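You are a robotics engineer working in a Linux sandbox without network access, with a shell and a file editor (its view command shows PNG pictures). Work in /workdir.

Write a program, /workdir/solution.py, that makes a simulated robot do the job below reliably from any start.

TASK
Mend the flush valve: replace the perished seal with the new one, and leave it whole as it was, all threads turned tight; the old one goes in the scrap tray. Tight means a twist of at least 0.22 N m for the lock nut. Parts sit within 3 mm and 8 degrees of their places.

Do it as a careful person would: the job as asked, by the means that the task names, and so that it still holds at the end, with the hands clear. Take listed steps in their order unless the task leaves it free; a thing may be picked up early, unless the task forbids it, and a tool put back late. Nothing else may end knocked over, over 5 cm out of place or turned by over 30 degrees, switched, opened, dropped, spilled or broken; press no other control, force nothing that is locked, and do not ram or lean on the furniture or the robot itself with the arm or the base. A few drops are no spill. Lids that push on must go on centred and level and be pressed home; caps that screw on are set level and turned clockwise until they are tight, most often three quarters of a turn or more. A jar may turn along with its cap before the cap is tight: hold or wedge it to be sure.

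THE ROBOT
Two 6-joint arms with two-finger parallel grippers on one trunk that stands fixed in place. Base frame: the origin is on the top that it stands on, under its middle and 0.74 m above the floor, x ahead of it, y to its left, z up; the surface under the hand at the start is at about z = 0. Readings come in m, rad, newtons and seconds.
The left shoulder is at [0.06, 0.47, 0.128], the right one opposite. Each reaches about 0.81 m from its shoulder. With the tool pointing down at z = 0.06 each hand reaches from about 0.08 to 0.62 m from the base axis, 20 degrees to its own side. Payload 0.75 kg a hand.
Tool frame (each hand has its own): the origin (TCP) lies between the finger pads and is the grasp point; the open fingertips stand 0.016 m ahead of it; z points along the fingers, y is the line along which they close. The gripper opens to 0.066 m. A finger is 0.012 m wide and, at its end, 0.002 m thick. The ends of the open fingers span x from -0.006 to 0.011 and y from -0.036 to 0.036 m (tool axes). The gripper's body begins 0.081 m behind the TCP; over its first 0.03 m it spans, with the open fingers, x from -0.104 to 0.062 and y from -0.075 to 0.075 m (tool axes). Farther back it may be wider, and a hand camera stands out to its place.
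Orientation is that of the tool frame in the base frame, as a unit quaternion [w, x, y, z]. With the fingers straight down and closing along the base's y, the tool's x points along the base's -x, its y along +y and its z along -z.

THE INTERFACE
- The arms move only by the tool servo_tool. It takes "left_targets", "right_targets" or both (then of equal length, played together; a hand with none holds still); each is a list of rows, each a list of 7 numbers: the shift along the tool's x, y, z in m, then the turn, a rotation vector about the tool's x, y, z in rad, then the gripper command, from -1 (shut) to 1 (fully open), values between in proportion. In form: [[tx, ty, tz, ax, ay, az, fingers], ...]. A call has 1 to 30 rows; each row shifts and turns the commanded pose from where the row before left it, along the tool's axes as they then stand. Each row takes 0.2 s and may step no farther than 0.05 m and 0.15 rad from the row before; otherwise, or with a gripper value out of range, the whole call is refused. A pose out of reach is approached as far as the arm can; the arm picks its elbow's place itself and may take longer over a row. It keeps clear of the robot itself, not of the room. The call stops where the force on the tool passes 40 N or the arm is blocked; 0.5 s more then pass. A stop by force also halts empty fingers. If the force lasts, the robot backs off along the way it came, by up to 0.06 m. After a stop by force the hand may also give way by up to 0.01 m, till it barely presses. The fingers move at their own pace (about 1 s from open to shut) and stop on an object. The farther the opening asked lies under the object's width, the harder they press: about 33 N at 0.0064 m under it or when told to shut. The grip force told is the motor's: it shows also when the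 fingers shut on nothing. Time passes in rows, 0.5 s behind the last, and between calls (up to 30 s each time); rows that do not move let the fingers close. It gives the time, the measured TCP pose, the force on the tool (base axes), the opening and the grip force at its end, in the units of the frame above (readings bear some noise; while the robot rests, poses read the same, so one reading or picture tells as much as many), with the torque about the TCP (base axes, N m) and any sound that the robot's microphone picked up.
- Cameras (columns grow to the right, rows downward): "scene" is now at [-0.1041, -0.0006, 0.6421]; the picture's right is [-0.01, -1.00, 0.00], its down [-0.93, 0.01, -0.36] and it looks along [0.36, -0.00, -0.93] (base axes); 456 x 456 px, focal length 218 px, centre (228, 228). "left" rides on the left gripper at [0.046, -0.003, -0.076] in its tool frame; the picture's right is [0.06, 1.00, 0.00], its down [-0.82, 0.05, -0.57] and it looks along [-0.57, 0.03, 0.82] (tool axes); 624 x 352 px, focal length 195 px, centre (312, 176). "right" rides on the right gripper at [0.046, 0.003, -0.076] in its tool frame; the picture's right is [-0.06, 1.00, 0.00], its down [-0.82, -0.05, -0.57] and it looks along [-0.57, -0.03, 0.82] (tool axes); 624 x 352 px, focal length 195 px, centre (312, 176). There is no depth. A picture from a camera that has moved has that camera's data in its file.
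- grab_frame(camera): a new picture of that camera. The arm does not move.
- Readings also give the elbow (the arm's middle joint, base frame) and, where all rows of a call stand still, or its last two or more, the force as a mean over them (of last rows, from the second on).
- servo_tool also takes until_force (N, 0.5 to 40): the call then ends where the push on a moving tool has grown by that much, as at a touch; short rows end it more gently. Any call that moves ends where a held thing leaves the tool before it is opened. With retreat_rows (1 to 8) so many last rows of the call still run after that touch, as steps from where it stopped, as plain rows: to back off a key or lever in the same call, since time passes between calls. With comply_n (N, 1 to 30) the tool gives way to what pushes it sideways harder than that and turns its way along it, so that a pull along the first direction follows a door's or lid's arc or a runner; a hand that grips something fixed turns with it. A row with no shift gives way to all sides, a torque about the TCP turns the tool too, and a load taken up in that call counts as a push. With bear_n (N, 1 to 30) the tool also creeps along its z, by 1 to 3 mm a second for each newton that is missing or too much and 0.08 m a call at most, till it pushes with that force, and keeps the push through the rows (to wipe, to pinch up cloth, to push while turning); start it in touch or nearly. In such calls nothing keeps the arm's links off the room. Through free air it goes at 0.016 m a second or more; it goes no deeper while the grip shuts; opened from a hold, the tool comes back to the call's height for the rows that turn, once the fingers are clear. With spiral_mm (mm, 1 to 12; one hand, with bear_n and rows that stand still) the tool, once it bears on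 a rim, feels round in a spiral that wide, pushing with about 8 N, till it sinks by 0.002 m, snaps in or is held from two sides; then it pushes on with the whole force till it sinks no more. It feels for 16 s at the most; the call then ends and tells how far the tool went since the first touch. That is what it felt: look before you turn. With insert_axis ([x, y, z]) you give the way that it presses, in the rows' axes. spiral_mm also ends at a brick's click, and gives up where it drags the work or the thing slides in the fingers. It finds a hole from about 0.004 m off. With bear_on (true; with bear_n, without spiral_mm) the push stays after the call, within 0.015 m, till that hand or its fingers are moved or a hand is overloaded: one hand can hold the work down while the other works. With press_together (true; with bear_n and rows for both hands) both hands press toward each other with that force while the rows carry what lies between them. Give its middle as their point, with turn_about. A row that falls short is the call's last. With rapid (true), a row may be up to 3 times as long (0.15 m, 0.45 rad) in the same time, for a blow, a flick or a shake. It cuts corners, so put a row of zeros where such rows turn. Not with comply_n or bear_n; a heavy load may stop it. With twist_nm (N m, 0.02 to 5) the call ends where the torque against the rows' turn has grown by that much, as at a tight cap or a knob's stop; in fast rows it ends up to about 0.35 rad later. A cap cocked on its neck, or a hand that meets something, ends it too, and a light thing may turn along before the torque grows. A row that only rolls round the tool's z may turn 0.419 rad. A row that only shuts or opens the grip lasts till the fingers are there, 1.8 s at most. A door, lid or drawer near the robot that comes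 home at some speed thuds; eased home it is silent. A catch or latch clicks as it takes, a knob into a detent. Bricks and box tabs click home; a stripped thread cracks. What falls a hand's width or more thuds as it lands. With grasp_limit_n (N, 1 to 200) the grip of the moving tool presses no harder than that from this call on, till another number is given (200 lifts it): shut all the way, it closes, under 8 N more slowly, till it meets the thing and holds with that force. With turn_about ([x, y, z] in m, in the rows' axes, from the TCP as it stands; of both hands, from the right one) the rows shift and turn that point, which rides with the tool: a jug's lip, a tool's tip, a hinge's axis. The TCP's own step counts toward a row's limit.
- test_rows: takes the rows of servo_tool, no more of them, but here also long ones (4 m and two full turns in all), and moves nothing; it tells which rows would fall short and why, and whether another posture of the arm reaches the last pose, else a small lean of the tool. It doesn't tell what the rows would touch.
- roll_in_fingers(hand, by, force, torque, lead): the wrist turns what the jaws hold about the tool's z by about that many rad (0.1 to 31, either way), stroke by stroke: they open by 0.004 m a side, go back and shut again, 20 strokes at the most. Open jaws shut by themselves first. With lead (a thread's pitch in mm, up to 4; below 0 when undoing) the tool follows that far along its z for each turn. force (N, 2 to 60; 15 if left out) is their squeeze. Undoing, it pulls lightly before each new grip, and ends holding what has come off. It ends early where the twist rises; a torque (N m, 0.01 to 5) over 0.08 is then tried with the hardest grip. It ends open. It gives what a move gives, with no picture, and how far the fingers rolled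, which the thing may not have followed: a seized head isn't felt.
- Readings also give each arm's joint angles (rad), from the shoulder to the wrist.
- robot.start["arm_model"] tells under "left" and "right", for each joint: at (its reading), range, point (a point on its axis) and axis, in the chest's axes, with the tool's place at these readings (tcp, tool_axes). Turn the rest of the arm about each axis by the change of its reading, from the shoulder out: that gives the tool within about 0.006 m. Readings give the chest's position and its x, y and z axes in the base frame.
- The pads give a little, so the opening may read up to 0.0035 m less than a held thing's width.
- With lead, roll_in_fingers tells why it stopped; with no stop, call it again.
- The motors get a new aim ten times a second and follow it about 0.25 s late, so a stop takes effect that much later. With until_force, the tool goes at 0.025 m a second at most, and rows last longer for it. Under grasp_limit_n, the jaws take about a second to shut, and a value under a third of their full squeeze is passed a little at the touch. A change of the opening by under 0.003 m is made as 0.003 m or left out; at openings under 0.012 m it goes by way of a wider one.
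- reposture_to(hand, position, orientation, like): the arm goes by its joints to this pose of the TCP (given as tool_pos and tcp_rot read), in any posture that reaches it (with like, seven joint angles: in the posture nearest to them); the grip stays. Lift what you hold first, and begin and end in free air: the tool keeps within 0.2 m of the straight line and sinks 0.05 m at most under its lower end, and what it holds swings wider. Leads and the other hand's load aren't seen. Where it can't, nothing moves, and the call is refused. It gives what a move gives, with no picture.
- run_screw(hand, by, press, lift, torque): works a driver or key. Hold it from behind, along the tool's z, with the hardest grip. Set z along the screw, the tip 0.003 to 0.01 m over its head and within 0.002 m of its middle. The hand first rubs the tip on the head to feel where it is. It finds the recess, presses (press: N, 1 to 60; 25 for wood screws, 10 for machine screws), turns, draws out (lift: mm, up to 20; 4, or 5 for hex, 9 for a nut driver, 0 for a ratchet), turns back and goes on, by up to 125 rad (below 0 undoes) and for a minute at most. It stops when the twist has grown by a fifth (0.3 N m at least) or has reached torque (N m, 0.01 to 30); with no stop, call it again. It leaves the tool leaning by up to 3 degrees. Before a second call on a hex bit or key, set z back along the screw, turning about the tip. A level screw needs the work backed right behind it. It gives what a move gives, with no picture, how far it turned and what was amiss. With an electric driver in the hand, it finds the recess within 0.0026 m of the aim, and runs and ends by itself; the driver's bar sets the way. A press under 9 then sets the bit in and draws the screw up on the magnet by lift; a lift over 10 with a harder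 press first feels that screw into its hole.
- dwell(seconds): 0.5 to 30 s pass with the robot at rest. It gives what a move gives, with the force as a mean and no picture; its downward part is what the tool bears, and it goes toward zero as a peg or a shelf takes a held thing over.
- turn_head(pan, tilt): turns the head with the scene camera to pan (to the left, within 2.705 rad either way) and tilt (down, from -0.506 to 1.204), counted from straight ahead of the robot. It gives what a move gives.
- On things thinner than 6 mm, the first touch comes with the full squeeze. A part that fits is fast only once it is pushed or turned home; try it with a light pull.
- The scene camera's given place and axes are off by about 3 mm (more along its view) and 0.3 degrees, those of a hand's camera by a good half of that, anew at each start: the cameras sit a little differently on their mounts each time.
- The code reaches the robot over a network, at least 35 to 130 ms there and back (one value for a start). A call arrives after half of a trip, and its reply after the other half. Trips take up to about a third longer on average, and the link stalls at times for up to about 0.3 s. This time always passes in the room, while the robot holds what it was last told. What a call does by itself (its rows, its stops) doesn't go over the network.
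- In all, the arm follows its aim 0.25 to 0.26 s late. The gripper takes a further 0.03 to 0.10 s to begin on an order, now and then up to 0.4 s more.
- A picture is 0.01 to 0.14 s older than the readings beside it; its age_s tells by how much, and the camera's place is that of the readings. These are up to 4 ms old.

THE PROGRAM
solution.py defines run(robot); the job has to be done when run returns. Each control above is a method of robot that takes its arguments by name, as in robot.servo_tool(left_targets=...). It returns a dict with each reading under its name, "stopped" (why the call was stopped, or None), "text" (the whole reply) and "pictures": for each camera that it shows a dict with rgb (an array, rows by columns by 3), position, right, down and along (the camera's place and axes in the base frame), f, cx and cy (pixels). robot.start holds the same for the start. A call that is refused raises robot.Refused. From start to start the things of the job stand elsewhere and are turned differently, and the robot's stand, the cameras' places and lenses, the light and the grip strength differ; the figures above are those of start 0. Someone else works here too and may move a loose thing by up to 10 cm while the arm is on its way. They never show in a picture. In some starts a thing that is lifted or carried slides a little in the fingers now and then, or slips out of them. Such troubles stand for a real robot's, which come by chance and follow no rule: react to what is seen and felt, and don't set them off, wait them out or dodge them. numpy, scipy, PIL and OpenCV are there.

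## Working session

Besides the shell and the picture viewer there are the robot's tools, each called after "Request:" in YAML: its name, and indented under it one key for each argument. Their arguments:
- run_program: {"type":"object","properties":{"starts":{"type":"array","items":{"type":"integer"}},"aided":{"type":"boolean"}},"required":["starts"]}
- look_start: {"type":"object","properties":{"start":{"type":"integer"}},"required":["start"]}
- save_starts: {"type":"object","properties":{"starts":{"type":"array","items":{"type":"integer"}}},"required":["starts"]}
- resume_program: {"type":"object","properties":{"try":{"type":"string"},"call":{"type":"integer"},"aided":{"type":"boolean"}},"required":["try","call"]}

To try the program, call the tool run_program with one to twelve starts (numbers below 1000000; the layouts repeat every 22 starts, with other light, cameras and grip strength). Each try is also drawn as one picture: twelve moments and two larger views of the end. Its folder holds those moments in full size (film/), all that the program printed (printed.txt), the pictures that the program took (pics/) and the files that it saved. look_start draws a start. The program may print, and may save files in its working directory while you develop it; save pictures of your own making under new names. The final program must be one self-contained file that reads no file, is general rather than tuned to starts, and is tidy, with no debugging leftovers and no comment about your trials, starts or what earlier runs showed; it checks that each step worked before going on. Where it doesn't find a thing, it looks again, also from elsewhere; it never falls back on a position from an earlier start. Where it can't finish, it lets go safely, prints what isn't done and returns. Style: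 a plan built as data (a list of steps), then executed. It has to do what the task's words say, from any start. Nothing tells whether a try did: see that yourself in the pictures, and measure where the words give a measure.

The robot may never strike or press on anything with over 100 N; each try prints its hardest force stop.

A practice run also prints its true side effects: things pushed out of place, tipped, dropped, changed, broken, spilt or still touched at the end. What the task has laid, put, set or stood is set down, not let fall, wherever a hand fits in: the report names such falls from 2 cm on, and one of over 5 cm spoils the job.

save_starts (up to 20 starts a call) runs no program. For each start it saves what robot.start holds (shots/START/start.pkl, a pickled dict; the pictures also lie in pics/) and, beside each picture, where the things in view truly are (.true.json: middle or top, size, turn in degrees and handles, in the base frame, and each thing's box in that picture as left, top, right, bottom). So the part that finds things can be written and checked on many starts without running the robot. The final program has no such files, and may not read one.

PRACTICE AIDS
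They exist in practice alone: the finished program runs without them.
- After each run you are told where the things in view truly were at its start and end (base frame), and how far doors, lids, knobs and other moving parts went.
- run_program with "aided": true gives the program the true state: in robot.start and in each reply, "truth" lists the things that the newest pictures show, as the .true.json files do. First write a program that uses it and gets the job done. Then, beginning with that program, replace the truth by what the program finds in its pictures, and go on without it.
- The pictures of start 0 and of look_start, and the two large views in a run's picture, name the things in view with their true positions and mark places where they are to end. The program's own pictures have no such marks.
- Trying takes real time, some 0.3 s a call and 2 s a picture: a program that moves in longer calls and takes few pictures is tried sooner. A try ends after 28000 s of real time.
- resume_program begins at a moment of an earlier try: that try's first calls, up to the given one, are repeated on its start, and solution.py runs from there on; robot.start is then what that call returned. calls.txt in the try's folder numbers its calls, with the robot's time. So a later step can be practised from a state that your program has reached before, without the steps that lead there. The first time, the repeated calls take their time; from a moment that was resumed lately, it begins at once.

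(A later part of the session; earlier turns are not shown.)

Request:
run_program:
  starts: [2,4,5,6,8,9,11,13,14,15,16,20]
  aided: true

```text
start 2: the program ran to its end; ended at 677 s after 531 calls; force stops 0; side effects: none; picture: runs/013_start2/film.png
truly, at the start (base frame, m): new seal middle [0.144, 0.075, 0.026], turned 104.0 degrees; valve cage middle [0.035, -0.15, 0.074], turned 90.0 degrees; half-flush float middle [0.035, -0.15, 0.126], turned 90.0 degrees; valve head middle [0.035, -0.15, 0.163], turned 90.0 degrees; lock nut middle [0.035, -0.15, 0.18], turned 90.0 degrees; scrap tray top [0.082, 0.203, 0.003], turned 99.0 degrees; filter mat middle [0.23, -0.57, 0.008], turned 93.0 degrees; flush valve stand middle [0.035, -0.15, 0.094], turned 90.0 degrees
truly, at the end (base frame, m): new seal middle [0.036, -0.151, 0.058], turned 113.0 degrees; valve cage middle [0.035, -0.149, 0.074], turned 90.0 degrees; half-flush float middle [0.036, -0.15, 0.126], turned 90.0 degrees; valve head middle [0.035, -0.15, 0.163], turned 89.0 degrees; lock nut middle [0.035, -0.15, 0.18], turned -62.0 degrees; perished seal middle [0.081, 0.207, 0.005], turned -36.0 degrees; scrap tray top [0.081, 0.207, 0.003], turned 99.0 degrees; filter mat middle [0.23, -0.57, 0.008], turned 93.0 degrees; scrap tray middle [0.081, 0.207, 0.014], turned 99.0 degrees
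.5 -0.1 -1.9] -> [0.8 0.  1.4] lean [ 1.1 -6.5  4.3]
[503 635s]   take nut w 0.0299 gf 33.1 F [-0.4  4.2 -0.4] T [-10.  25.   4.]
[504 636s]   move* [  37.  -147.7  189.5] miss [ 0. -0.  2.] F [1.  5.4 5.4] foot 172.0
[505 638s]   roll 2.564 {'twist_nm': 0.2} got 2.552 F [-0.8 -2.1  0.9] T [ 19. -33.  11.] w 0.0299
[507 646s]   roll 3.228 {'pace': 0.1, 'twist_nm': 0.15} got 3.230 F [ 0.   0.4 -0.3] T [  2. -17.  10.] w 0.0299
[510 -1s]   sight stand True ov0.94 sh0.64 su0 n487 moved [-0.1 -0.   0.1] [  38.7 -149.8   -1.7] y0 t0.6 T(35 -150 0 y90 t0)
[510 -1s]   gauge nut True ov0.94 sh0.52 su1 n87 z 173.2 -> 173.4 T(35 -150 174 y122 t0)
[512 652s]   settle 2 calls [-0.8  1.3  0.3] -> [0.4 0.1 0.3] lean [ 9.2 -9.8 -6.3]
[513 653s]   take nut w 0.0301 gf 32.9 F [-0.5 -2.   1. ] T [13. -5. -2.]
[514 654s]   move* [  36.6 -148.6  187.5] miss [-0.   0.2  2.6] F [0.6 2.7 7.8] foot 171.7
[516 662s] STOPPED stopped in row 3 (right hand): the torque grew by the amount asked; the commanded pose is now the measured one
[516 662s]   roll 5.771 {'pace': 0.1, 'twist_nm': 0.15} got 3.203 F [-1.  -1.7  0.2] T [  8.   8. -35.] w 0.0299
[519 -1s]   sight stand True ov0.90 sh0.63 su1 n487 moved [-0.6  0.5  0.2] [  38.1 -149.3   -1.6] y1 t0.6 T(35 -150 0 y90 t0)
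[519 -1s]   gauge nut True ov0.92 sh0.54 su0 n87 z 172.7 -> 172.5 T(35 -150 173 y-60 t0)
[520 664s]   move [  37.1 -146.5  188.9] miss [-0.8 -0.3 -2.7] F [-0.6 -5.8 -3. ] 
[521 665s]   move [  37.1 -146.5  188.9] miss [ 0.2 -0.  -0.4] F [-0.9 -0.5 -3.8] 
[521 665s]   settle 2 calls [-0.5 -2.7  0.3] -> [ 0.2 -0.  -0.4] lean [-2.2  0.8  4.4]
[522 666s]   take nut w 0.0301 gf 33.1 F [ 0.9 -1.5 -2.7] T [ 7. -5. 17.]
[523 667s]   move* [  37.3 -146.4  187.7] miss [0.  0.  2.2] F [-1.1  4.2  6. ] foot 171.1
[524 668s]   roll 0.020 {} got 0.002 F [-0.2  2.7  4.8] T [-6.  4. 42.] w 0.0301
[525 669s]   roll 0.020 {} got 0.019 F [0.3 1.6 3.6] T [  8. -10.  47.] w 0.0301
[526 669s]   roll 0.020 {} got 0.020 F [0.4 2.5 3.6] T [ 9.  0. 49.] w 0.0301
[529 672s]   move [  36.  -148.2  231.4] miss [ 1.  -0.6 -1.9] F [-0.9  2.4 -1.4] 
[530 -1s]   sight stand True ov0.95 sh0.67 su0 n535 moved [ 0.4 -0.4 -0.3] [  38.5 -149.7   -1.7] y0 t0.6 T(35 -150 0 y90 t0)
[530 -1s]   gauge nut True ov0.91 sh0.54 su2 n88 z 172.5 -> 171.5 T(35 -150 173 y-62 t0)
[531 677s]   move [ 300.  -422.9  320. ] miss [ 6.2  3.2 -1.7] F [-5.   0.1 -5.1] 
The valve has its new seal and its nut is tight; the old seal is in the scrap tray.
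[531 677s] END real 2752

start 4: the program ran to its end; ended at 544 s after 412 calls; force stops 0; side effects: none; picture: runs/013_start4/film.png
truly, at the start (base frame, m): new seal middle [0.172, -0.077, 0.026], turned 75.0 degrees; valve cage middle [0.035, -0.15, 0.074], turned 90.0 degrees; half-flush float middle [0.035, -0.15, 0.126], turned 90.0 degrees; valve head middle [0.035, -0.15, 0.163], turned 90.0 degrees; lock nut middle [0.035, -0.15, 0.18], turned 90.0 degrees; scrap tray top [0.179, 0.132, 0.003], turned 71.0 degrees; filter mat middle [0.23, -0.57, 0.008], turned 93.0 degrees
truly, at the end (base frame, m): valve cage middle [0.035, -0.15, 0.074], turned 91.0 degrees; half-flush float middle [0.037, -0.149, 0.126], turned 87.0 degrees; valve head middle [0.036, -0.149, 0.163], turned -166.0 degrees; lock nut middle [0.035, -0.15, 0.18], turned -69.0 degrees; perished seal middle [0.179, 0.133, 0.005], turned 103.0 degrees; scrap tray top [0.179, 0.132, 0.003], turned 71.0 degrees; filter mat middle [0.23, -0.57, 0.008], turned 93.0 degrees; scrap tray middle [0.179, 0.132, 0.014], turned 71.0 degrees
499s]   roll 3.214 {'twist_nm': 0.2} got 3.202 F [-0.3  3.5  4.8] T [-10. -43.  16.] w 0.03
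[383 507s]   roll 2.588 {'pace': 0.1, 'twist_nm': 0.15} got 2.592 F [-0.3  2.6  3.4] T [ -5. -34.  13.] w 0.03
[386 -1s]   sight stand True ov0.90 sh0.52 su0 n487 moved [0.4 0.5 0. ] [  36.4 -148.6   -0.7] y-0 t0.2 T(35 -150 0 y90 t0)
[386 -1s]   gauge nut True ov0.99 sh0.51 su1 n88 z 173.3 -> 173.5 T(35 -150 174 y121 t0)
[387 512s]   move [  35.8 -148.3  190.8] miss [ 0.1 -1.3 -0.3] F [ 0.  -7.1 -2.6] 
[390 514s]   settle 4 calls [-0.1 -0.6 -1.8] -> [-0.6 -0.9 -0.6] lean [2.1 8.8 0.1]
[391 516s]   take nut w 0.03 gf 33.0 F [ 1.2 -4.5 -0.4] T [14.  1. -3.]
[392 516s]   move* [  35.  -148.8  188.3] miss [0.  0.  2.5] F [0.1 0.2 5.9] foot 172.8
[394 527s] STOPPED stopped in row 4 (right hand): the torque grew by the amount asked; the commanded pose is now the measured one
[394 527s]   roll 5.787 {'pace': 0.1, 'twist_nm': 0.15} got 3.273 F [-1.1 -0.6  0.3] T [ -5. -10. -55.] w 0.03
[397 -1s]   sight stand True ov0.93 sh0.63 su0 n499 moved [-0.3 -0.3  0.2] [  36.1 -148.8   -0.6] y0 t0.2 T(35 -150 0 y90 t0)
[397 -1s]   gauge nut True ov0.91 sh0.53 su0 n87 z 172.9 -> 172.7 T(35 -150 173 y-64 t0)
[399 531s]   move [  36.  -146.8  190.1] miss [ 0.4 -0.3 -0.4] F [ 0.2 -5.9 -2.3] 
[399 531s]   settle 2 calls [ 0.2 -1.2 -0.1] -> [ 0.4 -0.3 -0.4] lean [-4.6  1.8  9.3]
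[400 532s]   take nut w 0.03 gf 32.6 F [ 0.8 -6.9  0.3] T [28.  1.  6.]
[401 532s]   move* [  36.4 -146.3  187.2] miss [-0.   0.1  2.7] F [-0.1  3.   8.8] foot 172.7
[402 533s]   roll 0.020 {} got 0.000 F [0.6 2.5 9.7] T [-28.   5.  20.] w 0.03
[403 534s]   roll 0.020 {} got 0.018 F [0.9 3.6 8.3] T [-15.  17.  33.] w 0.03
[404 535s]   roll 0.020 {} got 0.021 F [0.7 3.2 7.6] T [-13.  20.  39.] w 0.03
[405 535s]   roll 0.020 {} got 0.017 F [1.2 2.7 9.1] T [-25.  10.  45.] w 0.03
[406 536s]   roll 0.020 {} got 0.019 F [1.4 0.6 7.1] T [-12.  15.  50.] w 0.03
[407 537s]   roll 0.020 {} got 0.020 F [1.  1.4 7. ] T [-23.   2.  47.] w 0.03
[410 540s]   move [  35.2 -148.4  232.4] miss [-1.1 -0.4 -1.6] F [ 0.8 -0.5 -4.3] 
[411 -1s]   sight stand True ov0.91 sh0.60 su1 n535 moved [-0.3 -0.2 -0.4] [  35.8 -149.    -0.9] y0 t0.2 T(35 -150 0 y90 t0)
[411 -1s]   gauge nut True ov0.90 sh0.56 su11 n87 z 172.7 -> 171.7 T(35 -150 173 y-69 t0)
[412 544s]   move [ 300.1 -422.9  320. ] miss [ 7.9  3.8 -3.9] F [-4.6 -0.4 -5.1] 
The valve has its new seal and its nut is tight; the old seal is in the scrap tray.
[412 544s] END real 2566

start 5: the program ran to its end; ended at 586 s after 448 calls; force stops 0; side effects: none; picture: runs/013_start5/film.png
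truly, at the start (base frame, m): new seal middle [0.119, 0.038, 0.026], turned 121.0 degrees; valve cage middle [0.035, -0.15, 0.074], turned 90.0 degrees; half-flush float middle [0.035, -0.15, 0.126], turned 90.0 degrees; valve head middle [0.035, -0.15, 0.163], turned 90.0 degrees; lock nut middle [0.035, -0.15, 0.18], turned 90.0 degrees; scrap tray top [0.096, 0.227, 0.003], turned 81.0 degrees; filter mat middle [0.23, -0.57, 0.008], turned 93.0 degrees; scrap tray middle [0.096, 0.227, 0.014], turned 81.0 degrees
truly, at the end (base frame, m): new seal middle [0.036, -0.15, 0.058], turned 133.0 degrees; valve cage middle [0.035, -0.151, 0.074], turned 90.0 degrees; half-flush float middle [0.035, -0.151, 0.126], turned 92.0 degrees; valve head middle [0.034, -0.15, 0.163], turned 56.0 degrees; lock nut middle [0.035, -0.15, 0.18], turned -96.0 degrees; perished seal middle [0.096, 0.227, 0.005], turned 116.0 degrees; scrap tray top [0.096, 0.227, 0.003], turned 81.0 degrees; filter mat middle [0.23, -0.57, 0.008], turned 93.0 degrees; scrap tray middle [0.096, 0.227, 0.014], turned 81.0 degrees
ttle 3 calls [-0.7 -0.2 -0.7] -> [-0.  -1.  -0.8] lean [-0.8 -1.7  2.4]
[422 550s]   take nut w 0.0299 gf 32.9 F [-0.5 -0.4 -0.1] T [ 7. 28.  2.]
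[423 551s]   move* [  34.9 -150.9  187.3] miss [ 0.1 -0.7  2. ] F [0.2 2.  9.7] foot 172.0
[425 565s] STOPPED stopped in row 3 (right hand): the torque grew by the amount asked; the commanded pose is now the measured one
[425 565s]   roll 5.780 {'pace': 0.1, 'twist_nm': 0.15} got 3.142 F [-0.2 -0.9  0. ] T [-12.   9. -35.] w 0.0299
[428 -1s]   sight stand True ov0.95 sh0.72 su2 n483 moved [-0.3 -0.3  0.4] [  35.4 -150.7   -0.8] y-1 t0.3 T(35 -150 0 y90 t0)
[428 -1s]   gauge nut True ov0.97 sh0.62 su1 n87 z 173.0 -> 173.6 T(35 -150 173 y-86 t0)
[429 568s]   move [  35.  -148.5  190.8] miss [ 0.1 -0.2 -0.7] F [ 0.  -5.9 -2.5] 
[429 568s]   settle 1 calls [ 0.1 -1.2 -1.5] -> [ 0.1 -0.2 -0.7] lean [-1.5 -2.3 14.8]
[430 569s]   take nut w 0.0302 gf 33.2 F [-0.4 -6.  -0.5] T [ 12. -42. -14.]
[431 569s]   move* [  35.2 -148.9  188.1] miss [-0.   0.2  1.8] F [-0.6  3.8  7.3] foot 172.5
[432 570s]   roll 0.020 {} got 0.000 F [0.8 4.3 6.5] T [-11.   9.  17.] w 0.0302
[433 571s]   roll 0.020 {} got 0.017 F [0.4 3.7 8.6] T [-24.  17.  24.] w 0.0302
[434 572s]   roll 0.020 {} got 0.025 F [0.9 3.1 8.4] T [-32.   9.  22.] w 0.0302
[435 572s]   roll 0.020 {} got 0.019 F [0.7 3.7 6.8] T [-19.  16.  26.] w 0.0302
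[436 573s]   roll 0.020 {} got 0.015 F [-0.7  3.   5.7] T [-16.  22.  28.] w 0.0302
[437 574s]   roll 0.020 {} got 0.028 F [1.8 2.9 5.7] T [-7. 22. 32.] w 0.0302
[438 575s]   roll 0.020 {} got 0.020 F [0.5 2.9 9.1] T [-16.  15.  34.] w 0.0302
[439 576s]   roll 0.020 {} got 0.015 F [ 1.1 -2.3  1.2] T [17. 12. 39.] w 0.0302
[440 576s]   roll 0.020 {} got 0.011 F [ 0.2 -0.9  5. ] T [ -7. -26.  38.] w 0.0302
[441 577s]   roll 0.020 {} got 0.021 F [0.3 4.2 6.2] T [-13. -21.  45.] w 0.0302
[442 578s]   roll 0.020 {} got 0.014 F [0.3 4.  6.9] T [-13. -17.  46.] w 0.0302
[443 579s]   roll 0.020 {} got 0.019 F [1.2 0.9 6.7] T [ -2. -12.  50.] w 0.0299
[446 581s]   move [  34.4 -150.3  232.1] miss [-0. -0. -1.] F [ 0.4  0.2 -3.4] 
[447 -1s]   sight stand True ov0.96 sh0.73 su0 n536 moved [ 0.7 -0.2 -0.3] [  36.1 -150.9   -1.1] y-1 t0.4 T(35 -150 0 y90 t0)
[447 -1s]   gauge nut True ov0.94 sh0.59 su3 n88 z 173.6 -> 173.0 T(35 -150 173 y-96 t0)
[448 586s]   move [ 300.2 -422.9  320. ] miss [ 5.6  2.9 -4.9] F [-4.8 -0.8 -4.4] 
The valve has its new seal and its nut is tight; the old seal is in the scrap tray.
[448 586s] END real 2699

start 6: the program ran to its end; ended at 693 s after 580 calls; force stops 0; side effects: none; picture: runs/013_start6/film.png
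truly, at the start (base frame, m): new seal middle [0.154, 0.037, 0.026], turned 91.0 degrees; valve cage middle [0.035, -0.15, 0.074], turned 90.0 degrees; half-flush float middle [0.035, -0.15, 0.126], turned 90.0 degrees; valve head middle [0.035, -0.15, 0.163], turned 90.0 degrees; lock nut middle [0.035, -0.15, 0.18], turned 90.0 degrees; scrap tray top [0.073, 0.169, 0.003], turned 91.0 degrees; filter mat middle [0.23, -0.57, 0.008], turned 93.0 degrees
truly, at the end (base frame, m): new seal middle [0.036, -0.149, 0.058], turned 105.0 degrees; valve cage middle [0.035, -0.15, 0.074], turned 90.0 degrees; half-flush float middle [0.035, -0.15, 0.126], turned 89.0 degrees; valve head middle [0.035, -0.151, 0.163], turned 2.0 degrees; lock nut middle [0.035, -0.15, 0.18], turned -51.0 degrees; perished seal middle [0.07, 0.171, 0.005], turned 120.0 degrees; scrap tray top [0.073, 0.168, 0.003], turned 91.0 degrees; filter mat middle [0.23, -0.57, 0.008], turned 93.0 degrees
 F [ 0.  -1.1  4.2] T [  0. -11.   6.] w 0.0307
[549 665s]   roll 0.020 {} got 0.023 F [ 0.3 -0.7  4.7] T [  5. -12.   9.] w 0.0307
[550 665s]   roll 0.020 {} got 0.015 F [0.8 2.  6.2] T [-10. -33.  15.] w 0.0307
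[551 666s]   roll 0.020 {} got 0.016 F [-0.2 -0.1  4.1] T [  6. -31.  18.] w 0.0307
[552 667s]   roll 0.020 {} got 0.024 F [ 0.5 -1.5  2. ] T [  3. -36.  16.] w 0.0307
[553 668s]   roll 0.020 {} got 0.016 F [ 0.  -0.7  5.4] T [  4. -34.  21.] w 0.0307
[554 668s]   roll 0.020 {} got 0.021 F [ 0.1 -0.5  5.3] T [  8. -28.  20.] w 0.0307
[558 -1s]   sight stand True ov0.93 sh0.64 su0 n501 moved [-0.3  0.1  0. ] [  34.5 -147.    -0.6] y0 t0.3 T(35 -150 0 y90 t0)
[558 -1s]   gauge nut True ov0.86 sh0.48 su1 n88 z 172.2 -> 172.2 T(35 -150 173 y-50 t0)
[561 673s]   settle 3 calls [0.6 1.2 0.4] -> [0.2 0.2 0.4] lean [ 8.3 -3.5  1.7]
[562 674s]   take nut w 0.0307 gf 32.8 F [0.3 2.6 0.1] T [-5. -4. -1.]
[563 675s]   move* [  34.6 -144.8  184.7] miss [-0.   0.4  4.9] F [-0.2 -1.8 16.9] foot 171.4
[564 676s]   roll 0.020 {} got 0.003 F [ 0.9 -1.8 16.9] T [-29.  -8.  18.] w 0.0307
[565 677s]   roll 0.020 {} got 0.018 F [ 1.3 -4.9 11.9] T [-8. -9. 39.] w 0.0307
[566 677s]   roll 0.020 {} got 0.015 F [ 2.  -4.3 13.3] T [-34. -17.  46.] w 0.0307
[567 678s]   roll 0.020 {} got 0.016 F [ 1.5 -4.5 14.3] T [-28. -17.  44.] w 0.0307
[568 679s]   roll 0.020 {} got 0.025 F [ 2.2 -0.6 14.5] T [-33. -17.  43.] w 0.0307
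[569 680s]   roll 0.020 {} got 0.017 F [ 1.  -3.6 13.4] T [-31. -18.  38.] w 0.0304
[570 680s]   roll 0.020 {} got 0.021 F [ 1.5 -5.1 13.5] T [-16. -20.  36.] w 0.0304
[571 681s]   roll 0.020 {} got 0.021 F [ 2.3 -4.7 12.2] T [-15. -11.  44.] w 0.0302
[572 682s]   roll 0.020 {} got 0.021 F [ 2.4 -3.  11.9] T [-22. -15.  46.] w 0.0302
[573 683s]   roll 0.020 {} got 0.019 F [ 1.5  1.  12.8] T [-28.  -4.  44.] w 0.03
[574 684s]   roll 0.020 {} got 0.014 F [ 2.1 -2.6 11.8] T [-10. -25.  60.] w 0.03
[575 684s]   roll 0.020 {} got 0.016 F [ 2.5 -2.  10.9] T [-12. -30.  75.] w 0.03
[578 688s]   move [  33.3 -146.9  232.4] miss [-1.  -1.9 -3.6] F [-0.9  2.7 -0.5] 
[579 -1s]   sight stand True ov0.92 sh0.62 su1 n543 moved [ 0.5  0.  -0.6] [  35.  -147.    -1.1] y-0 t0.4 T(35 -150 0 y90 t0)
[579 -1s]   gauge nut True ov0.89 sh0.51 su7 n87 z 172.1 -> 172.0 T(35 -150 173 y-51 t0)
[580 693s]   move [ 299.9 -423.1  320. ] miss [ 3.2  0.7 -0.8] F [-4.2  0.6 -4.7] 
The valve has its new seal and its nut is tight; the old seal is in the scrap tray.
[580 693s] END real 3357

start 8: the program ran to its end; ended at 612 s after 469 calls; force stops 0; side effects: none; picture: runs/013_start8/film.png
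truly, at the start (base frame, m): new seal middle [0.165, -0.026, 0.026], turned 111.0 degrees; valve cage middle [0.035, -0.15, 0.074], turned 90.0 degrees; half-flush float middle [0.035, -0.15, 0.126], turned 90.0 degrees; valve head middle [0.035, -0.15, 0.163], turned 90.0 degrees; lock nut middle [0.035, -0.15, 0.18], turned 90.0 degrees; scrap tray top [0.074, 0.212, 0.003], turned 82.0 degrees; filter mat middle [0.23, -0.57, 0.008], turned 93.0 degrees; flush valve stand middle [0.035, -0.15, 0.094], turned 90.0 degrees
truly, at the end (base frame, m): valve cage middle [0.036, -0.15, 0.074], turned 92.0 degrees; half-flush float middle [0.035, -0.151, 0.126], turned 27.0 degrees; valve head middle [0.035, -0.151, 0.163], turned 75.0 degrees; lock nut middle [0.035, -0.15, 0.18], turned -79.0 degrees; perished seal middle [0.075, 0.213, 0.005], turned 120.0 degrees; scrap tray top [0.074, 0.212, 0.003], turned 82.0 degrees; filter mat middle [0.23, -0.57, 0.008], turned 93.0 degrees; scrap tray middle [0.074, 0.212, 0.014], turned 82.0 degrees
3] 
[442 578s]   settle 3 calls [ 2.2  1.6 -1.7] -> [ 0.2 -0.2  1. ] lean [-2.1  2.5 -1. ]
[443 579s]   take nut w 0.0308 gf 33.3 F [-0.3  2.1  0.3] T [-6. 14. -2.]
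[444 580s]   move* [  36.2 -148.5  188.1] miss [-0.   0.3  2.6] F [-1.1  3.4  6.8] foot 171.7
[446 589s] STOPPED stopped in row 6 (right hand): the torque grew by the amount asked; the commanded pose is now the measured one
[446 589s]   roll 5.783 {'pace': 0.1, 'twist_nm': 0.15} got 3.466 F [-0.5 -1.1 -0.5] T [  0.  -8. -46.] w 0.0308
[449 -1s]   sight stand True ov0.93 sh0.58 su4 n471 moved [-0.6  0.   0.7] [  37.4 -149.    -1.5] y0 t0.5 T(35 -150 0 y90 t0)
[449 -1s]   gauge nut True ov0.84 sh0.46 su3 n87 z 172.8 -> 172.8 T(35 -150 173 y-67 t0)
[450 592s]   move [  36.2 -146.5  189.3] miss [-0.2  0.  -1. ] F [ 0.2 -5.5 -2.6] 
[450 592s]   settle 1 calls [-0.1 -2.   0.3] -> [-0.2 -0.  -1. ] lean [-4.4 -0.3 12. ]
[451 594s]   take nut w 0.0307 gf 33.1 F [ 0.7 -5.5  0. ] T [ 16. -23.   8.]
[452 595s]   move* [  35.7 -146.   186.6] miss [ 0.7 -0.4  2.1] F [-1.4  2.3  8.6] foot 171.4
[453 595s]   roll 0.020 {} got -0.002 F [1.5 2.9 6.2] T [-10.   0.   6.] w 0.0307
[454 596s]   roll 0.020 {} got 0.011 F [0.6 4.  8.9] T [-13.   0.  34.] w 0.0307
[455 597s]   roll 0.020 {} got 0.022 F [1.4 0.  5.4] T [-3. 12. 35.] w 0.0307
[456 598s]   roll 0.020 {} got 0.023 F [2.4 2.  6.1] T [-4. 25. 39.] w 0.0307
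[457 599s]   roll 0.020 {} got 0.012 F [0.  2.5 6.8] T [ 1. 22. 38.] w 0.0307
[458 599s]   roll 0.020 {} got 0.019 F [0.2 3.3 5.2] T [ 3. 27. 37.] w 0.0307
[459 600s]   roll 0.020 {} got 0.023 F [ 1.  -0.7  4.7] T [10. 22. 42.] w 0.0307
[460 601s]   roll 0.020 {} got 0.021 F [ 1.8 -0.6  3.4] T [ 6. 23. 38.] w 0.0307
[461 602s]   roll 0.020 {} got 0.023 F [ 2.4 -0.3  3.7] T [11. 25. 44.] w 0.0307
[462 603s]   roll 0.020 {} got 0.021 F [1.4 0.7 4.4] T [10. 27. 40.] w 0.0307
[463 603s]   roll 0.020 {} got 0.014 F [2.1 0.  4.1] T [ 7. 28. 39.] w 0.0307
[464 604s]   roll 0.020 {} got 0.019 F [2.1 0.2 4.3] T [-2. 27. 42.] w 0.0307
[467 608s]   move [  35.7 -148.2  231.5] miss [-1.1 -1.3 -0.4] F [-0.6  7.4  2.5] 
[468 -1s]   sight stand True ov0.94 sh0.60 su1 n540 moved [-0.1 -0.7 -0.5] [  37.3 -149.6   -1.9] y0 t0.5 T(35 -150 0 y90 t0)
[468 -1s]   gauge nut True ov0.94 sh0.46 su1 n87 z 172.8 -> 172.9 T(35 -150 173 y-79 t0)
[469 612s]   move [ 299.9 -423.2  320. ] miss [ 8.2  4.1 -5.9] F [-3.2 -1.  -4. ] 
The valve has its new seal and its nut is tight; the old seal is in the scrap tray.
[469 612s] END real 2739

start 9: the program ran to its end; ended at 562 s after 434 calls; force stops 0; side effects: none; picture: runs/013_start9/film.png
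truly, at the start (base frame, m): new seal middle [0.173, -0.045, 0.026], turned 68.0 degrees; valve cage middle [0.035, -0.15, 0.074], turned 90.0 degrees; half-flush float middle [0.035, -0.15, 0.126], turned 90.0 degrees; valve head middle [0.035, -0.15, 0.163], turned 90.0 degrees; lock nut middle [0.035, -0.15, 0.18], turned 90.0 degrees; scrap tray top [0.172, 0.156, 0.003], turned 94.0 degrees; filter mat middle [0.23, -0.57, 0.008], turned 93.0 degrees; flush valve stand middle [0.035, -0.15, 0.094], turned 90.0 degrees; seal peg middle [0.173, -0.045, 0.018], turned 68.0 degrees
truly, at the end (base frame, m): valve cage middle [0.034, -0.15, 0.074], turned 94.0 degrees; half-flush float middle [0.035, -0.149, 0.126], turned 89.0 degrees; valve head middle [0.035, -0.15, 0.163], turned 89.0 degrees; lock nut middle [0.035, -0.15, 0.18], turned -76.0 degrees; perished seal middle [0.171, 0.16, 0.005], turned 119.0 degrees; scrap tray top [0.171, 0.159, 0.003], turned 94.0 degrees; filter mat middle [0.23, -0.57, 0.008], turned 93.0 degrees; scrap tray middle [0.171, 0.159, 0.014], turned 94.0 degrees
 gf 32.6 F [-0.2 -1.3  1. ] T [  9. -29. -14.]
[407 522s]   move* [  29.2 -150.   190.1] miss [ 0.4 -0.2  2. ] F [0.1 4.4 7.3] foot 174.7
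[408 526s]   roll 5.059 {'twist_nm': 0.2} got 5.052 F [0.2 4.3 7. ] T [-40. -15.   9.] w 0.03
[409 528s]   roll 0.738 {'pace': 0.1, 'twist_nm': 0.15} got 0.740 F [-0.3  2.8  6.2] T [-23.  -9.  12.] w 0.03
[412 -1s]   sight stand True ov0.97 sh0.74 su0 n480 moved [ 0.6 -0.3 -0.1] [  29.9 -150.1    0.4] y-0 t0.1 T(35 -150 0 y90 t0)
[412 -1s]   gauge nut True ov0.99 sh0.71 su5 n87 z 173.7 -> 173.4 T(35 -150 174 y122 t0)
[414 534s]   move [  30.4 -150.1  191.8] miss [-0.1 -0.4 -0.4] F [-0.4 -5.5 -3.5] 
[414 534s]   settle 2 calls [-0.2 -0.6 -1.8] -> [-0.1 -0.4 -0.4] lean [ 0.7 -3.3 -3.7]
[415 535s]   take nut w 0.03 gf 32.8 F [-0.4 -5.2  0.6] T [ 3. 14.  5.]
[416 536s]   move* [  29.8 -150.   189.5] miss [-0.2 -0.4  2.5] F [-0.1  3.6  7. ] foot 173.9
[418 544s] STOPPED stopped in row 6 (right hand): the torque grew by the amount asked; the commanded pose is now the measured one
[418 544s]   roll 5.785 {'pace': 0.1, 'twist_nm': 0.15} got 3.484 F [-1.8 -0.7  0.2] T [ -3. -12. -44.] w 0.03
[421 -1s]   sight stand True ov0.96 sh0.72 su1 n478 moved [-0.5 -0.1 -0.2] [  29.4 -150.2    0.3] y-0 t0.1 T(35 -150 0 y90 t0)
[421 -1s]   gauge nut True ov0.98 sh0.66 su6 n87 z 172.7 -> 173.2 T(35 -150 173 y-73 t0)
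[423 548s]   move [  29.6 -148.3  191.5] miss [-0.8  0.1 -0.8] F [-0.5 -6.9 -2.8] 
[423 548s]   settle 2 calls [ 1.  -1.2 -1.1] -> [-0.8  0.1 -0.8] lean [-3.7 -0.9 12.8]
[424 550s]   take nut w 0.03 gf 33.3 F [ 0.5 -6.4 -0.7] T [ 28. -11.   7.]
[425 550s]   move* [  29.7 -148.7  188.7] miss [-0.   0.2  2.4] F [-1.   4.4  7.2] foot 173.9
[426 551s]   roll 0.020 {} got 0.000 F [-0.2  3.3  5.8] T [-23.  17.  29.] w 0.03
[427 552s]   roll 0.020 {} got 0.013 F [1.7 3.  7.7] T [-24.   8.  45.] w 0.03
[428 553s]   roll 0.020 {} got 0.019 F [1.2 3.8 7.1] T [-19.  14.  52.] w 0.03
[429 553s]   roll 0.020 {} got 0.017 F [1.2 2.5 7.7] T [-18.  16.  53.] w 0.03
[432 557s]   move [  29.7 -150.5  233.3] miss [ 1.3 -0.3 -0.6] F [ 0.7 -7.1 -4.7] 
[433 -1s]   sight stand True ov0.97 sh0.75 su0 n544 moved [ 0.2  0.9 -0.3] [  29.6 -149.2    0.1] y0 t0.1 T(35 -150 0 y90 t0)
[433 -1s]   gauge nut True ov0.99 sh0.65 su0 n87 z 173.2 -> 173.6 T(35 -150 173 y-76 t0)
[434 562s]   move [ 300.  -422.9  320. ] miss [ 4.4  4.8 -3.6] F [-5.1  0.  -4.9] 
The valve has its new seal and its nut is tight; the old seal is in the scrap tray.
[434 562s] END real 2481

start 11: the program ran to its end; ended at 628 s after 479 calls; force stops 0; side effects: none; picture: runs/013_start11/film.png
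truly, at the start (base frame, m): new seal middle [0.107, 0.032, 0.026], turned 116.0 degrees; valve cage middle [0.035, -0.15, 0.074], turned 90.0 degrees; half-flush float middle [0.035, -0.15, 0.126], turned 90.0 degrees; valve head middle [0.035, -0.15, 0.163], turned 90.0 degrees; lock nut middle [0.035, -0.15, 0.18], turned 90.0 degrees; scrap tray top [0.122, 0.198, 0.003], turned 100.0 degrees; filter mat middle [0.23, -0.57, 0.008], turned 93.0 degrees
truly, at the end (base frame, m): new seal middle [0.035, -0.151, 0.058], turned 126.0 degrees; valve cage middle [0.036, -0.15, 0.074], turned 88.0 degrees; half-flush float middle [0.037, -0.151, 0.126], turned 90.0 degrees; valve head middle [0.036, -0.151, 0.163], turned 90.0 degrees; lock nut middle [0.035, -0.15, 0.18], turned -62.0 degrees; perished seal middle [0.122, 0.202, 0.005], turned 128.0 degrees; scrap tray top [0.122, 0.202, 0.003], turned 101.0 degrees; filter mat middle [0.23, -0.57, 0.008], turned 93.0 degrees; scrap tray middle [0.122, 0.202, 0.014], turned 101.0 degrees
0)
[451 -1s]   gauge nut True ov0.98 sh0.57 su0 n87 z 175.1 -> 175.0 T(35 -150 175 y93 t0)
[452 592s]   move [  35.4 -147.8  192.5] miss [ 0.6 -0.4  0.4] F [-0.2 -5.2 -4. ] 
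[453 592s]   settle 2 calls [-0.3  1.2 -0. ] -> [ 0.8 -0.1  0.7] lean [ 3.5  2.2 -0.9]
[454 594s]   take nut w 0.03 gf 32.7 F [0.1 2.1 0. ] T [-11.  17.   5.]
[455 594s]   move* [  34.9 -147.3  190.8] miss [ 0.  -0.   2.2] F [0.2 5.  6.7] foot 174.2
[456 598s]   roll 5.778 {'twist_nm': 0.2} got 5.765 F [-0.7  1.3  2.1] T [ -3. -26.  12.] w 0.03
[459 -1s]   sight stand True ov0.92 sh0.68 su1 n491 moved [-0.  -0.2 -0.2] [  35.3 -148.4   -0.6] y-1 t0.1 T(35 -150 0 y90 t0)
[459 -1s]   gauge nut True ov0.95 sh0.59 su0 n87 z 173.9 -> 173.6 T(35 -150 174 y123 t0)
[461 604s]   settle 2 calls [-1.   0.1  0.6] -> [0.5 0.3 0.9] lean [10.1 -3.2 -5. ]
[462 605s]   take nut w 0.03 gf 32.7 F [ 0.3 -4.2 -0.2] T [15. -8.  3.]
[463 606s]   move* [  35.  -147.1  189.4] miss [0.4 0.  2.5] F [0.2 2.  7.6] foot 173.0
[465 614s] STOPPED stopped in row 4 (right hand): the torque grew by the amount asked; the commanded pose is now the measured one
[465 614s]   roll 5.775 {'pace': 0.1, 'twist_nm': 0.15} got 3.285 F [-0.6 -0.6  0.3] T [ -1.  -5. -39.] w 0.03
[468 -1s]   sight stand True ov0.91 sh0.72 su2 n502 moved [-0.5  0.7  0.3] [  34.9 -147.8   -0.4] y-0 t0.1 T(35 -150 0 y90 t0)
[468 -1s]   gauge nut True ov0.97 sh0.61 su3 n87 z 173.0 -> 173.9 T(35 -150 173 y-61 t0)
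[469 617s]   move [  35.3 -145.7  191.5] miss [-0.3 -0.2 -0.9] F [-0.3 -6.4 -4.3] 
[469 617s]   settle 1 calls [-0.4 -2.4 -0.1] -> [-0.4 -0.2 -0.9] lean [-4.1  4.2 16. ]
[470 618s]   take nut w 0.03 gf 33.0 F [ 0.9 -5.8  0.6] T [28.  2. -4.]
[471 618s]   move* [  35.4 -146.1  188.2] miss [0. 0. 2.] F [-0.3  2.4  7.2] foot 173.5
[472 619s]   roll 0.020 {} got 0.001 F [1.2 3.4 8.6] T [-34.   6.  25.] w 0.03
[473 620s]   roll 0.020 {} got 0.013 F [1.6 4.1 8.1] T [-24.   9.  59.] w 0.0302
[474 621s]   roll 0.020 {} got 0.017 F [2.2 0.7 4.2] T [-11.  -3.  62.] w 0.0302
[477 624s]   move [  34.6 -147.5  232.6] miss [ 0.5 -0.6 -0.8] F [-1.2  6.4  1.9] 
[478 -1s]   sight stand True ov0.92 sh0.68 su0 n541 moved [ 0.2 -0.3 -0.2] [  35.  -148.1   -0.5] y-0 t0.1 T(35 -150 0 y90 t0)
[478 -1s]   gauge nut True ov0.97 sh0.60 su2 n87 z 173.9 -> 172.5 T(35 -150 173 y-62 t0)
[479 628s]   move [ 300.  -423.1  320. ] miss [ 4.6  2.1 -3.3] F [-5.   0.1 -4.9] 
The valve has its new seal and its nut is tight; the old seal is in the scrap tray.
[479 628s] END real 2711

start 13: the program ran to its end; ended at 535 s after 423 calls; force stops 0; side effects: none; picture: runs/013_start13/film.png
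truly, at the start (base frame, m): new seal middle [0.174, -0.017, 0.026], turned 86.0 degrees; valve cage middle [0.135, -0.15, 0.074], turned 90.0 degrees; half-flush float middle [0.135, -0.15, 0.126], turned 90.0 degrees; valve head middle [0.135, -0.15, 0.163], turned 90.0 degrees; lock nut middle [0.135, -0.15, 0.18], turned 90.0 degrees; scrap tray top [0.122, 0.173, 0.003], turned 85.0 degrees; filter mat middle [0.33, -0.57, 0.008], turned 93.0 degrees; flush valve stand middle [0.135, -0.15, 0.094], turned 90.0 degrees
truly, at the end (base frame, m): new seal middle [0.136, -0.15, 0.058], turned 41.0 degrees; valve cage middle [0.136, -0.15, 0.074], turned 86.0 degrees; half-flush float middle [0.137, -0.15, 0.126], turned 88.0 degrees; valve head middle [0.135, -0.15, 0.163], turned 87.0 degrees; lock nut middle [0.135, -0.15, 0.18], turned -56.0 degrees; perished seal middle [0.123, 0.176, 0.005], turned 131.0 degrees; scrap tray top [0.122, 0.175, 0.003], turned 85.0 degrees; filter mat middle [0.33, -0.57, 0.008], turned 93.0 degrees; flush valve stand middle [0.135, -0.15, 0.094], turned 90.0 degrees; scrap tray middle [0.122, 0.175, 0.014], turned 85.0 degrees; spare peg middle [0.02, 0.27, 0.018], turned 90.0 degrees
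 w 0.03 gf 33.1 F [-0.8 -1.5 -0.8] T [-15. -19.  10.]
[398 498s]   move* [ 138.5 -151.5  191.1] miss [-0.1 -0.3  2.7] F [0.7 3.6 8.4] foot 175.4
[399 501s]   roll 5.603 {'twist_nm': 0.2} got 5.587 F [-1.4 -0.2  1.9] T [  0. -26.   9.] w 0.03
[400 502s]   roll 0.186 {'pace': 0.1, 'twist_nm': 0.15} got 0.194 F [-1.  -2.5  0.5] T [  3. -28.   9.] w 0.03
[403 -1s]   sight stand True ov0.93 sh0.67 su2 n508 moved [ 0.3 -0.1  0.4] [ 138.1 -151.5    0.5] y-0 t0.3 T(135 -150 0 y90 t0)
[403 -1s]   gauge nut True ov0.98 sh0.63 su0 n87 z 173.8 -> 173.9 T(135 -150 174 y128 t0)
[404 508s]   move [ 138.9 -152.1  192.4] miss [0.4 0.1 0.2] F [-0.4 -6.1 -3.2] 
[404 508s]   settle 1 calls [-0.   0.3 -0.4] -> [0.3 0.1 0.2] lean [ 1.2  1.7 -2.2]
[405 509s]   take nut w 0.03 gf 32.8 F [-0.6 -6.1  0.2] T [23. 30.  6.]
[406 510s]   move* [ 139.1 -151.3  190.7] miss [0.  0.  2.5] F [0.1 2.6 7.2] foot 174.4
[408 519s] STOPPED stopped in row 4 (right hand): the torque grew by the amount asked; the commanded pose is now the measured one
[408 519s]   roll 5.776 {'pace': 0.1, 'twist_nm': 0.15} got 3.243 F [-1.2  0.2  0. ] T [ 13.   4. -41.] w 0.03
[411 -1s]   sight stand True ov0.96 sh0.70 su2 n513 moved [-0.   0.3  0.4] [ 138.1 -151.2    0.8] y-0 t0.3 T(135 -150 0 y90 t0)
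[411 -1s]   gauge nut True ov0.90 sh0.61 su3 n87 z 173.2 -> 172.9 T(135 -150 173 y-54 t0)
[412 522s]   move [ 139.9 -150.4  191.7] miss [-1.  -0.5 -2.4] F [-3.  -6.7 -2.9] 
[413 523s]   move [ 139.9 -150.4  191.7] miss [-0.5  0.6 -0.9] F [-1.2 -0.1 -4.5] 
[413 523s]   settle 2 calls [-1.9 -2.   0.7] -> [-0.5  0.6 -0.9] lean [-0.7  3.4 12. ]
[414 524s]   take nut w 0.03 gf 33.1 F [-0.7 -1.7 -2.4] T [ 5. -4.  9.]
[415 524s]   move* [ 140.4 -150.2  189.3] miss [-0.  -0.1  1.7] F [ 1.9  3.5 10.3] foot 173.4
[416 525s]   roll 0.020 {} got 0.001 F [0.9 0.3 5.6] T [-10.   7.  42.] w 0.03
[417 526s]   roll 0.020 {} got 0.014 F [1.4 0.6 6. ] T [-6. 14. 53.] w 0.03
[418 527s]   roll 0.020 {} got 0.018 F [ 1.5 -0.4  6.1] T [-11.  19.  51.] w 0.03
[421 531s]   move [ 139.  -152.1  233.8] miss [ 0.4 -1.1 -1.6] F [2.3 5.1 1.2] 
[422 -1s]   sight stand True ov0.95 sh0.67 su5 n547 moved [ 0.4 -0.4 -1.1] [ 138.5 -151.6    0.2] y-0 t0.2 T(135 -150 0 y90 t0)
[422 -1s]   gauge nut True ov0.91 sh0.57 su4 n87 z 172.9 -> 171.7 T(135 -150 173 y-56 t0)
[423 535s]   move [ 300.1 -422.9  320. ] miss [ 7.6  4.  -2.8] F [-4.7 -0.7 -4.8] 
The valve has its new seal and its nut is tight; the old seal is in the scrap tray.
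[423 535s] END real 2409

start 14: the program ran to its end; ended at 585 s after 431 calls; force stops 0; side effects: none; picture: runs/013_start14/film.png
truly, at the start (base frame, m): new seal middle [0.14, 0.015, 0.026], turned 98.0 degrees; valve cage middle [0.035, -0.15, 0.074], turned 90.0 degrees; half-flush float middle [0.035, -0.15, 0.126], turned 90.0 degrees; valve head middle [0.035, -0.15, 0.163], turned 90.0 degrees; lock nut middle [0.035, -0.15, 0.18], turned 90.0 degrees; scrap tray top [0.144, 0.216, 0.003], turned 93.0 degrees; filter mat middle [0.23, -0.57, 0.008], turned 93.0 degrees; scrap tray middle [0.144, 0.216, 0.014], turned 93.0 degrees
truly, at the end (base frame, m): new seal middle [0.035, -0.15, 0.058], turned 111.0 degrees; valve cage middle [0.036, -0.15, 0.074], turned 88.0 degrees; half-flush float middle [0.036, -0.15, 0.126], turned 89.0 degrees; valve head middle [0.035, -0.149, 0.163], turned 122.0 degrees; lock nut middle [0.035, -0.15, 0.18], turned -73.0 degrees; perished seal middle [0.144, 0.219, 0.005], turned 128.0 degrees; scrap tray top [0.143, 0.22, 0.003], turned 93.0 degrees; filter mat middle [0.23, -0.57, 0.008], turned 93.0 degrees; scrap tray middle [0.143, 0.22, 0.014], turned 93.0 degrees
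 su2 n483 moved [-0.2 -0.9 -0.2] [  38.4 -150.    -0.3] y0 t0.0 T(35 -150 0 y90 t0)
[403 -1s]   gauge nut True ov0.84 sh0.42 su11 n88 z 173.2 -> 173.1 T(35 -150 174 y119 t0)
[404 552s]   move [  38.6 -149.9  190.8] miss [-1.3  0.3  1.1] F [ 0.1 -6.4 -4.3] 
[406 553s]   settle 3 calls [-0.4 -0.3 -1.7] -> [-0.6  0.5  1.4] lean [ 3.6 -4.7  3.1]
[407 555s]   take nut w 0.03 gf 33.1 F [ 0.3 -1.7 -0.3] T [  9. -19.  -2.]
[408 556s]   move* [  38.4 -149.5  189.6] miss [-0.   0.5  2.6] F [-0.9  3.   5.8] foot 172.9
[410 564s] STOPPED stopped in row 4 (right hand): the torque grew by the amount asked; the commanded pose is now the measured one
[410 564s]   roll 5.794 {'pace': 0.1, 'twist_nm': 0.15} got 3.287 F [-0.6 -1.4 -0.5] T [  4.  -5. -45.] w 0.03
[413 -1s]   sight stand True ov0.94 sh0.56 su0 n499 moved [-0.2  0.  -0. ] [  38.3 -150.    -0.3] y1 t0.0 T(35 -150 0 y90 t0)
[413 -1s]   gauge nut True ov0.85 sh0.36 su0 n87 z 172.4 -> 172.5 T(35 -150 173 y-64 t0)
[414 567s]   move [  38.9 -148.1  190.2] miss [-0.4 -1.1 -1.1] F [-0.2 -6.  -4. ] 
[415 568s]   settle 2 calls [-0.4 -1.8  0.9] -> [-0.   0.2 -0.9] lean [-0.  -2.6 24.3]
[416 569s]   take nut w 0.03 gf 32.4 F [-0.4  2.3 -0.6] T [ -7. -17.  -7.]
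[417 570s]   move* [  39.6 -146.5  187.3] miss [0. 0. 2.] F [-1.   0.3  8.3] foot 172.2
[418 570s]   roll 0.020 {} got 0.000 F [0.1 1.1 8.5] T [-27.  27.  19.] w 0.03
[419 571s]   roll 0.020 {} got 0.016 F [1.  2.1 8.7] T [-33.   9.  34.] w 0.03
[420 572s]   roll 0.020 {} got 0.023 F [1.2 2.2 7.8] T [-31.   9.  33.] w 0.03
[421 573s]   roll 0.020 {} got 0.022 F [0.7 3.1 8.2] T [-29.  17.  39.] w 0.03
[422 574s]   roll 0.020 {} got 0.013 F [2.  3.5 8.5] T [-34.   1.  38.] w 0.03
[423 575s]   roll 0.020 {} got 0.021 F [ 0.5 -0.6  5.3] T [ 4. 30. 35.] w 0.03
[424 575s]   roll 0.020 {} got 0.022 F [1.5 0.  5. ] T [ 9. 26. 47.] w 0.03
[425 576s]   roll 0.020 {} got 0.021 F [ 1.8 -1.   4.7] T [ 7. 28. 44.] w 0.03
[426 577s]   roll 0.020 {} got 0.021 F [ 1.8 -0.9  4.5] T [10. 30. 50.] w 0.03
[429 580s]   move [  38.4 -149.9  232.7] miss [ 0.9 -0.4 -0.4] F [-0.7 -1.2 -3. ] 
[430 -1s]   sight stand True ov0.90 sh0.51 su3 n536 moved [ 0.2 -0.2 -1.3] [  38.5 -150.2   -1.3] y0 t0.1 T(35 -150 0 y90 t0)
[430 -1s]   gauge nut True ov0.86 sh0.42 su1 n87 z 172.5 -> 171.6 T(35 -150 173 y-73 t0)
[431 585s]   move [ 300.1 -423.   320. ] miss [ 6.8  1.2 -3.9] F [-4.2 -0.7 -6.2] 
The valve has its new seal and its nut is tight; the old seal is in the scrap tray.
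[431 585s] END real 2706

start 15: the program ran to its end; ended at 878 s after 639 calls; force stops 0; side effects: none; picture: runs/013_start15/film.png
truly, at the start (base frame, m): new seal middle [0.177, -0.074, 0.026], turned 78.0 degrees; valve cage middle [0.035, -0.15, 0.074], turned 90.0 degrees; half-flush float middle [0.035, -0.15, 0.126], turned 90.0 degrees; valve head middle [0.035, -0.15, 0.163], turned 90.0 degrees; lock nut middle [0.035, -0.15, 0.18], turned 90.0 degrees; scrap tray top [0.156, 0.214, 0.003], turned 88.0 degrees; filter mat middle [0.23, -0.57, 0.008], turned 93.0 degrees; scrap tray middle [0.156, 0.214, 0.014], turned 88.0 degrees
truly, at the end (base frame, m): valve cage middle [0.036, -0.154, 0.074], turned 96.0 degrees; half-flush float middle [0.036, -0.152, 0.126], turned 90.0 degrees; valve head middle [0.035, -0.153, 0.163], turned 179.0 degrees; lock nut middle [0.036, -0.153, 0.18], turned -105.0 degrees; perished seal middle [0.157, 0.212, 0.005], turned 122.0 degrees; scrap tray top [0.156, 0.214, 0.003], turned 88.0 degrees; filter mat middle [0.23, -0.57, 0.008], turned 93.0 degrees; scrap tray middle [0.156, 0.214, 0.014], turned 88.0 degrees
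.1 -1.3] lean [ -1.2   1.3 -10.2]
[613 833s]   take nut w 0.0298 gf 33.0 F [-0.3  2.8  0.8] T [-19.  12.   4.]
[614 834s]   move* [  28.3 -153.3  187.7] miss [-0.   0.1  3.3] F [-1.2  4.4  8. ] foot 174.2
[615 837s]   roll 3.547 {'twist_nm': 0.2} got 3.530 F [-0.2 -1.1  5. ] T [-19. -40.  13.] w 0.0298
[616 842s]   roll 2.239 {'pace': 0.1, 'twist_nm': 0.15} got 2.243 F [ 0.2 -1.3  1.6] T [ 25. -30.   8.] w 0.0298
[619 -1s]   sight stand True ov0.97 sh0.70 su0 n473 moved [-0.5 -0.2 -0.1] [  29.3 -154.5   -1.1] y-1 t0.3 T(36 -153 0 y90 t0)
[619 -1s]   gauge nut True ov0.98 sh0.56 su1 n87 z 173.4 -> 173.3 T(36 -153 174 y97 t0)
[620 847s]   move [  28.6 -154.1  190.1] miss [-0.7 -0.4 -0.5] F [ 1.7 -5.7 -3.5] 
[621 848s]   settle 2 calls [-0.2  0.4 -2.5] -> [-0.8 -0.2 -0.2] lean [-0.6  6.2  4.1]
[622 849s]   take nut w 0.0301 gf 32.8 F [-0.4 -1.5  0.2] T [-11.  -2.  -7.]
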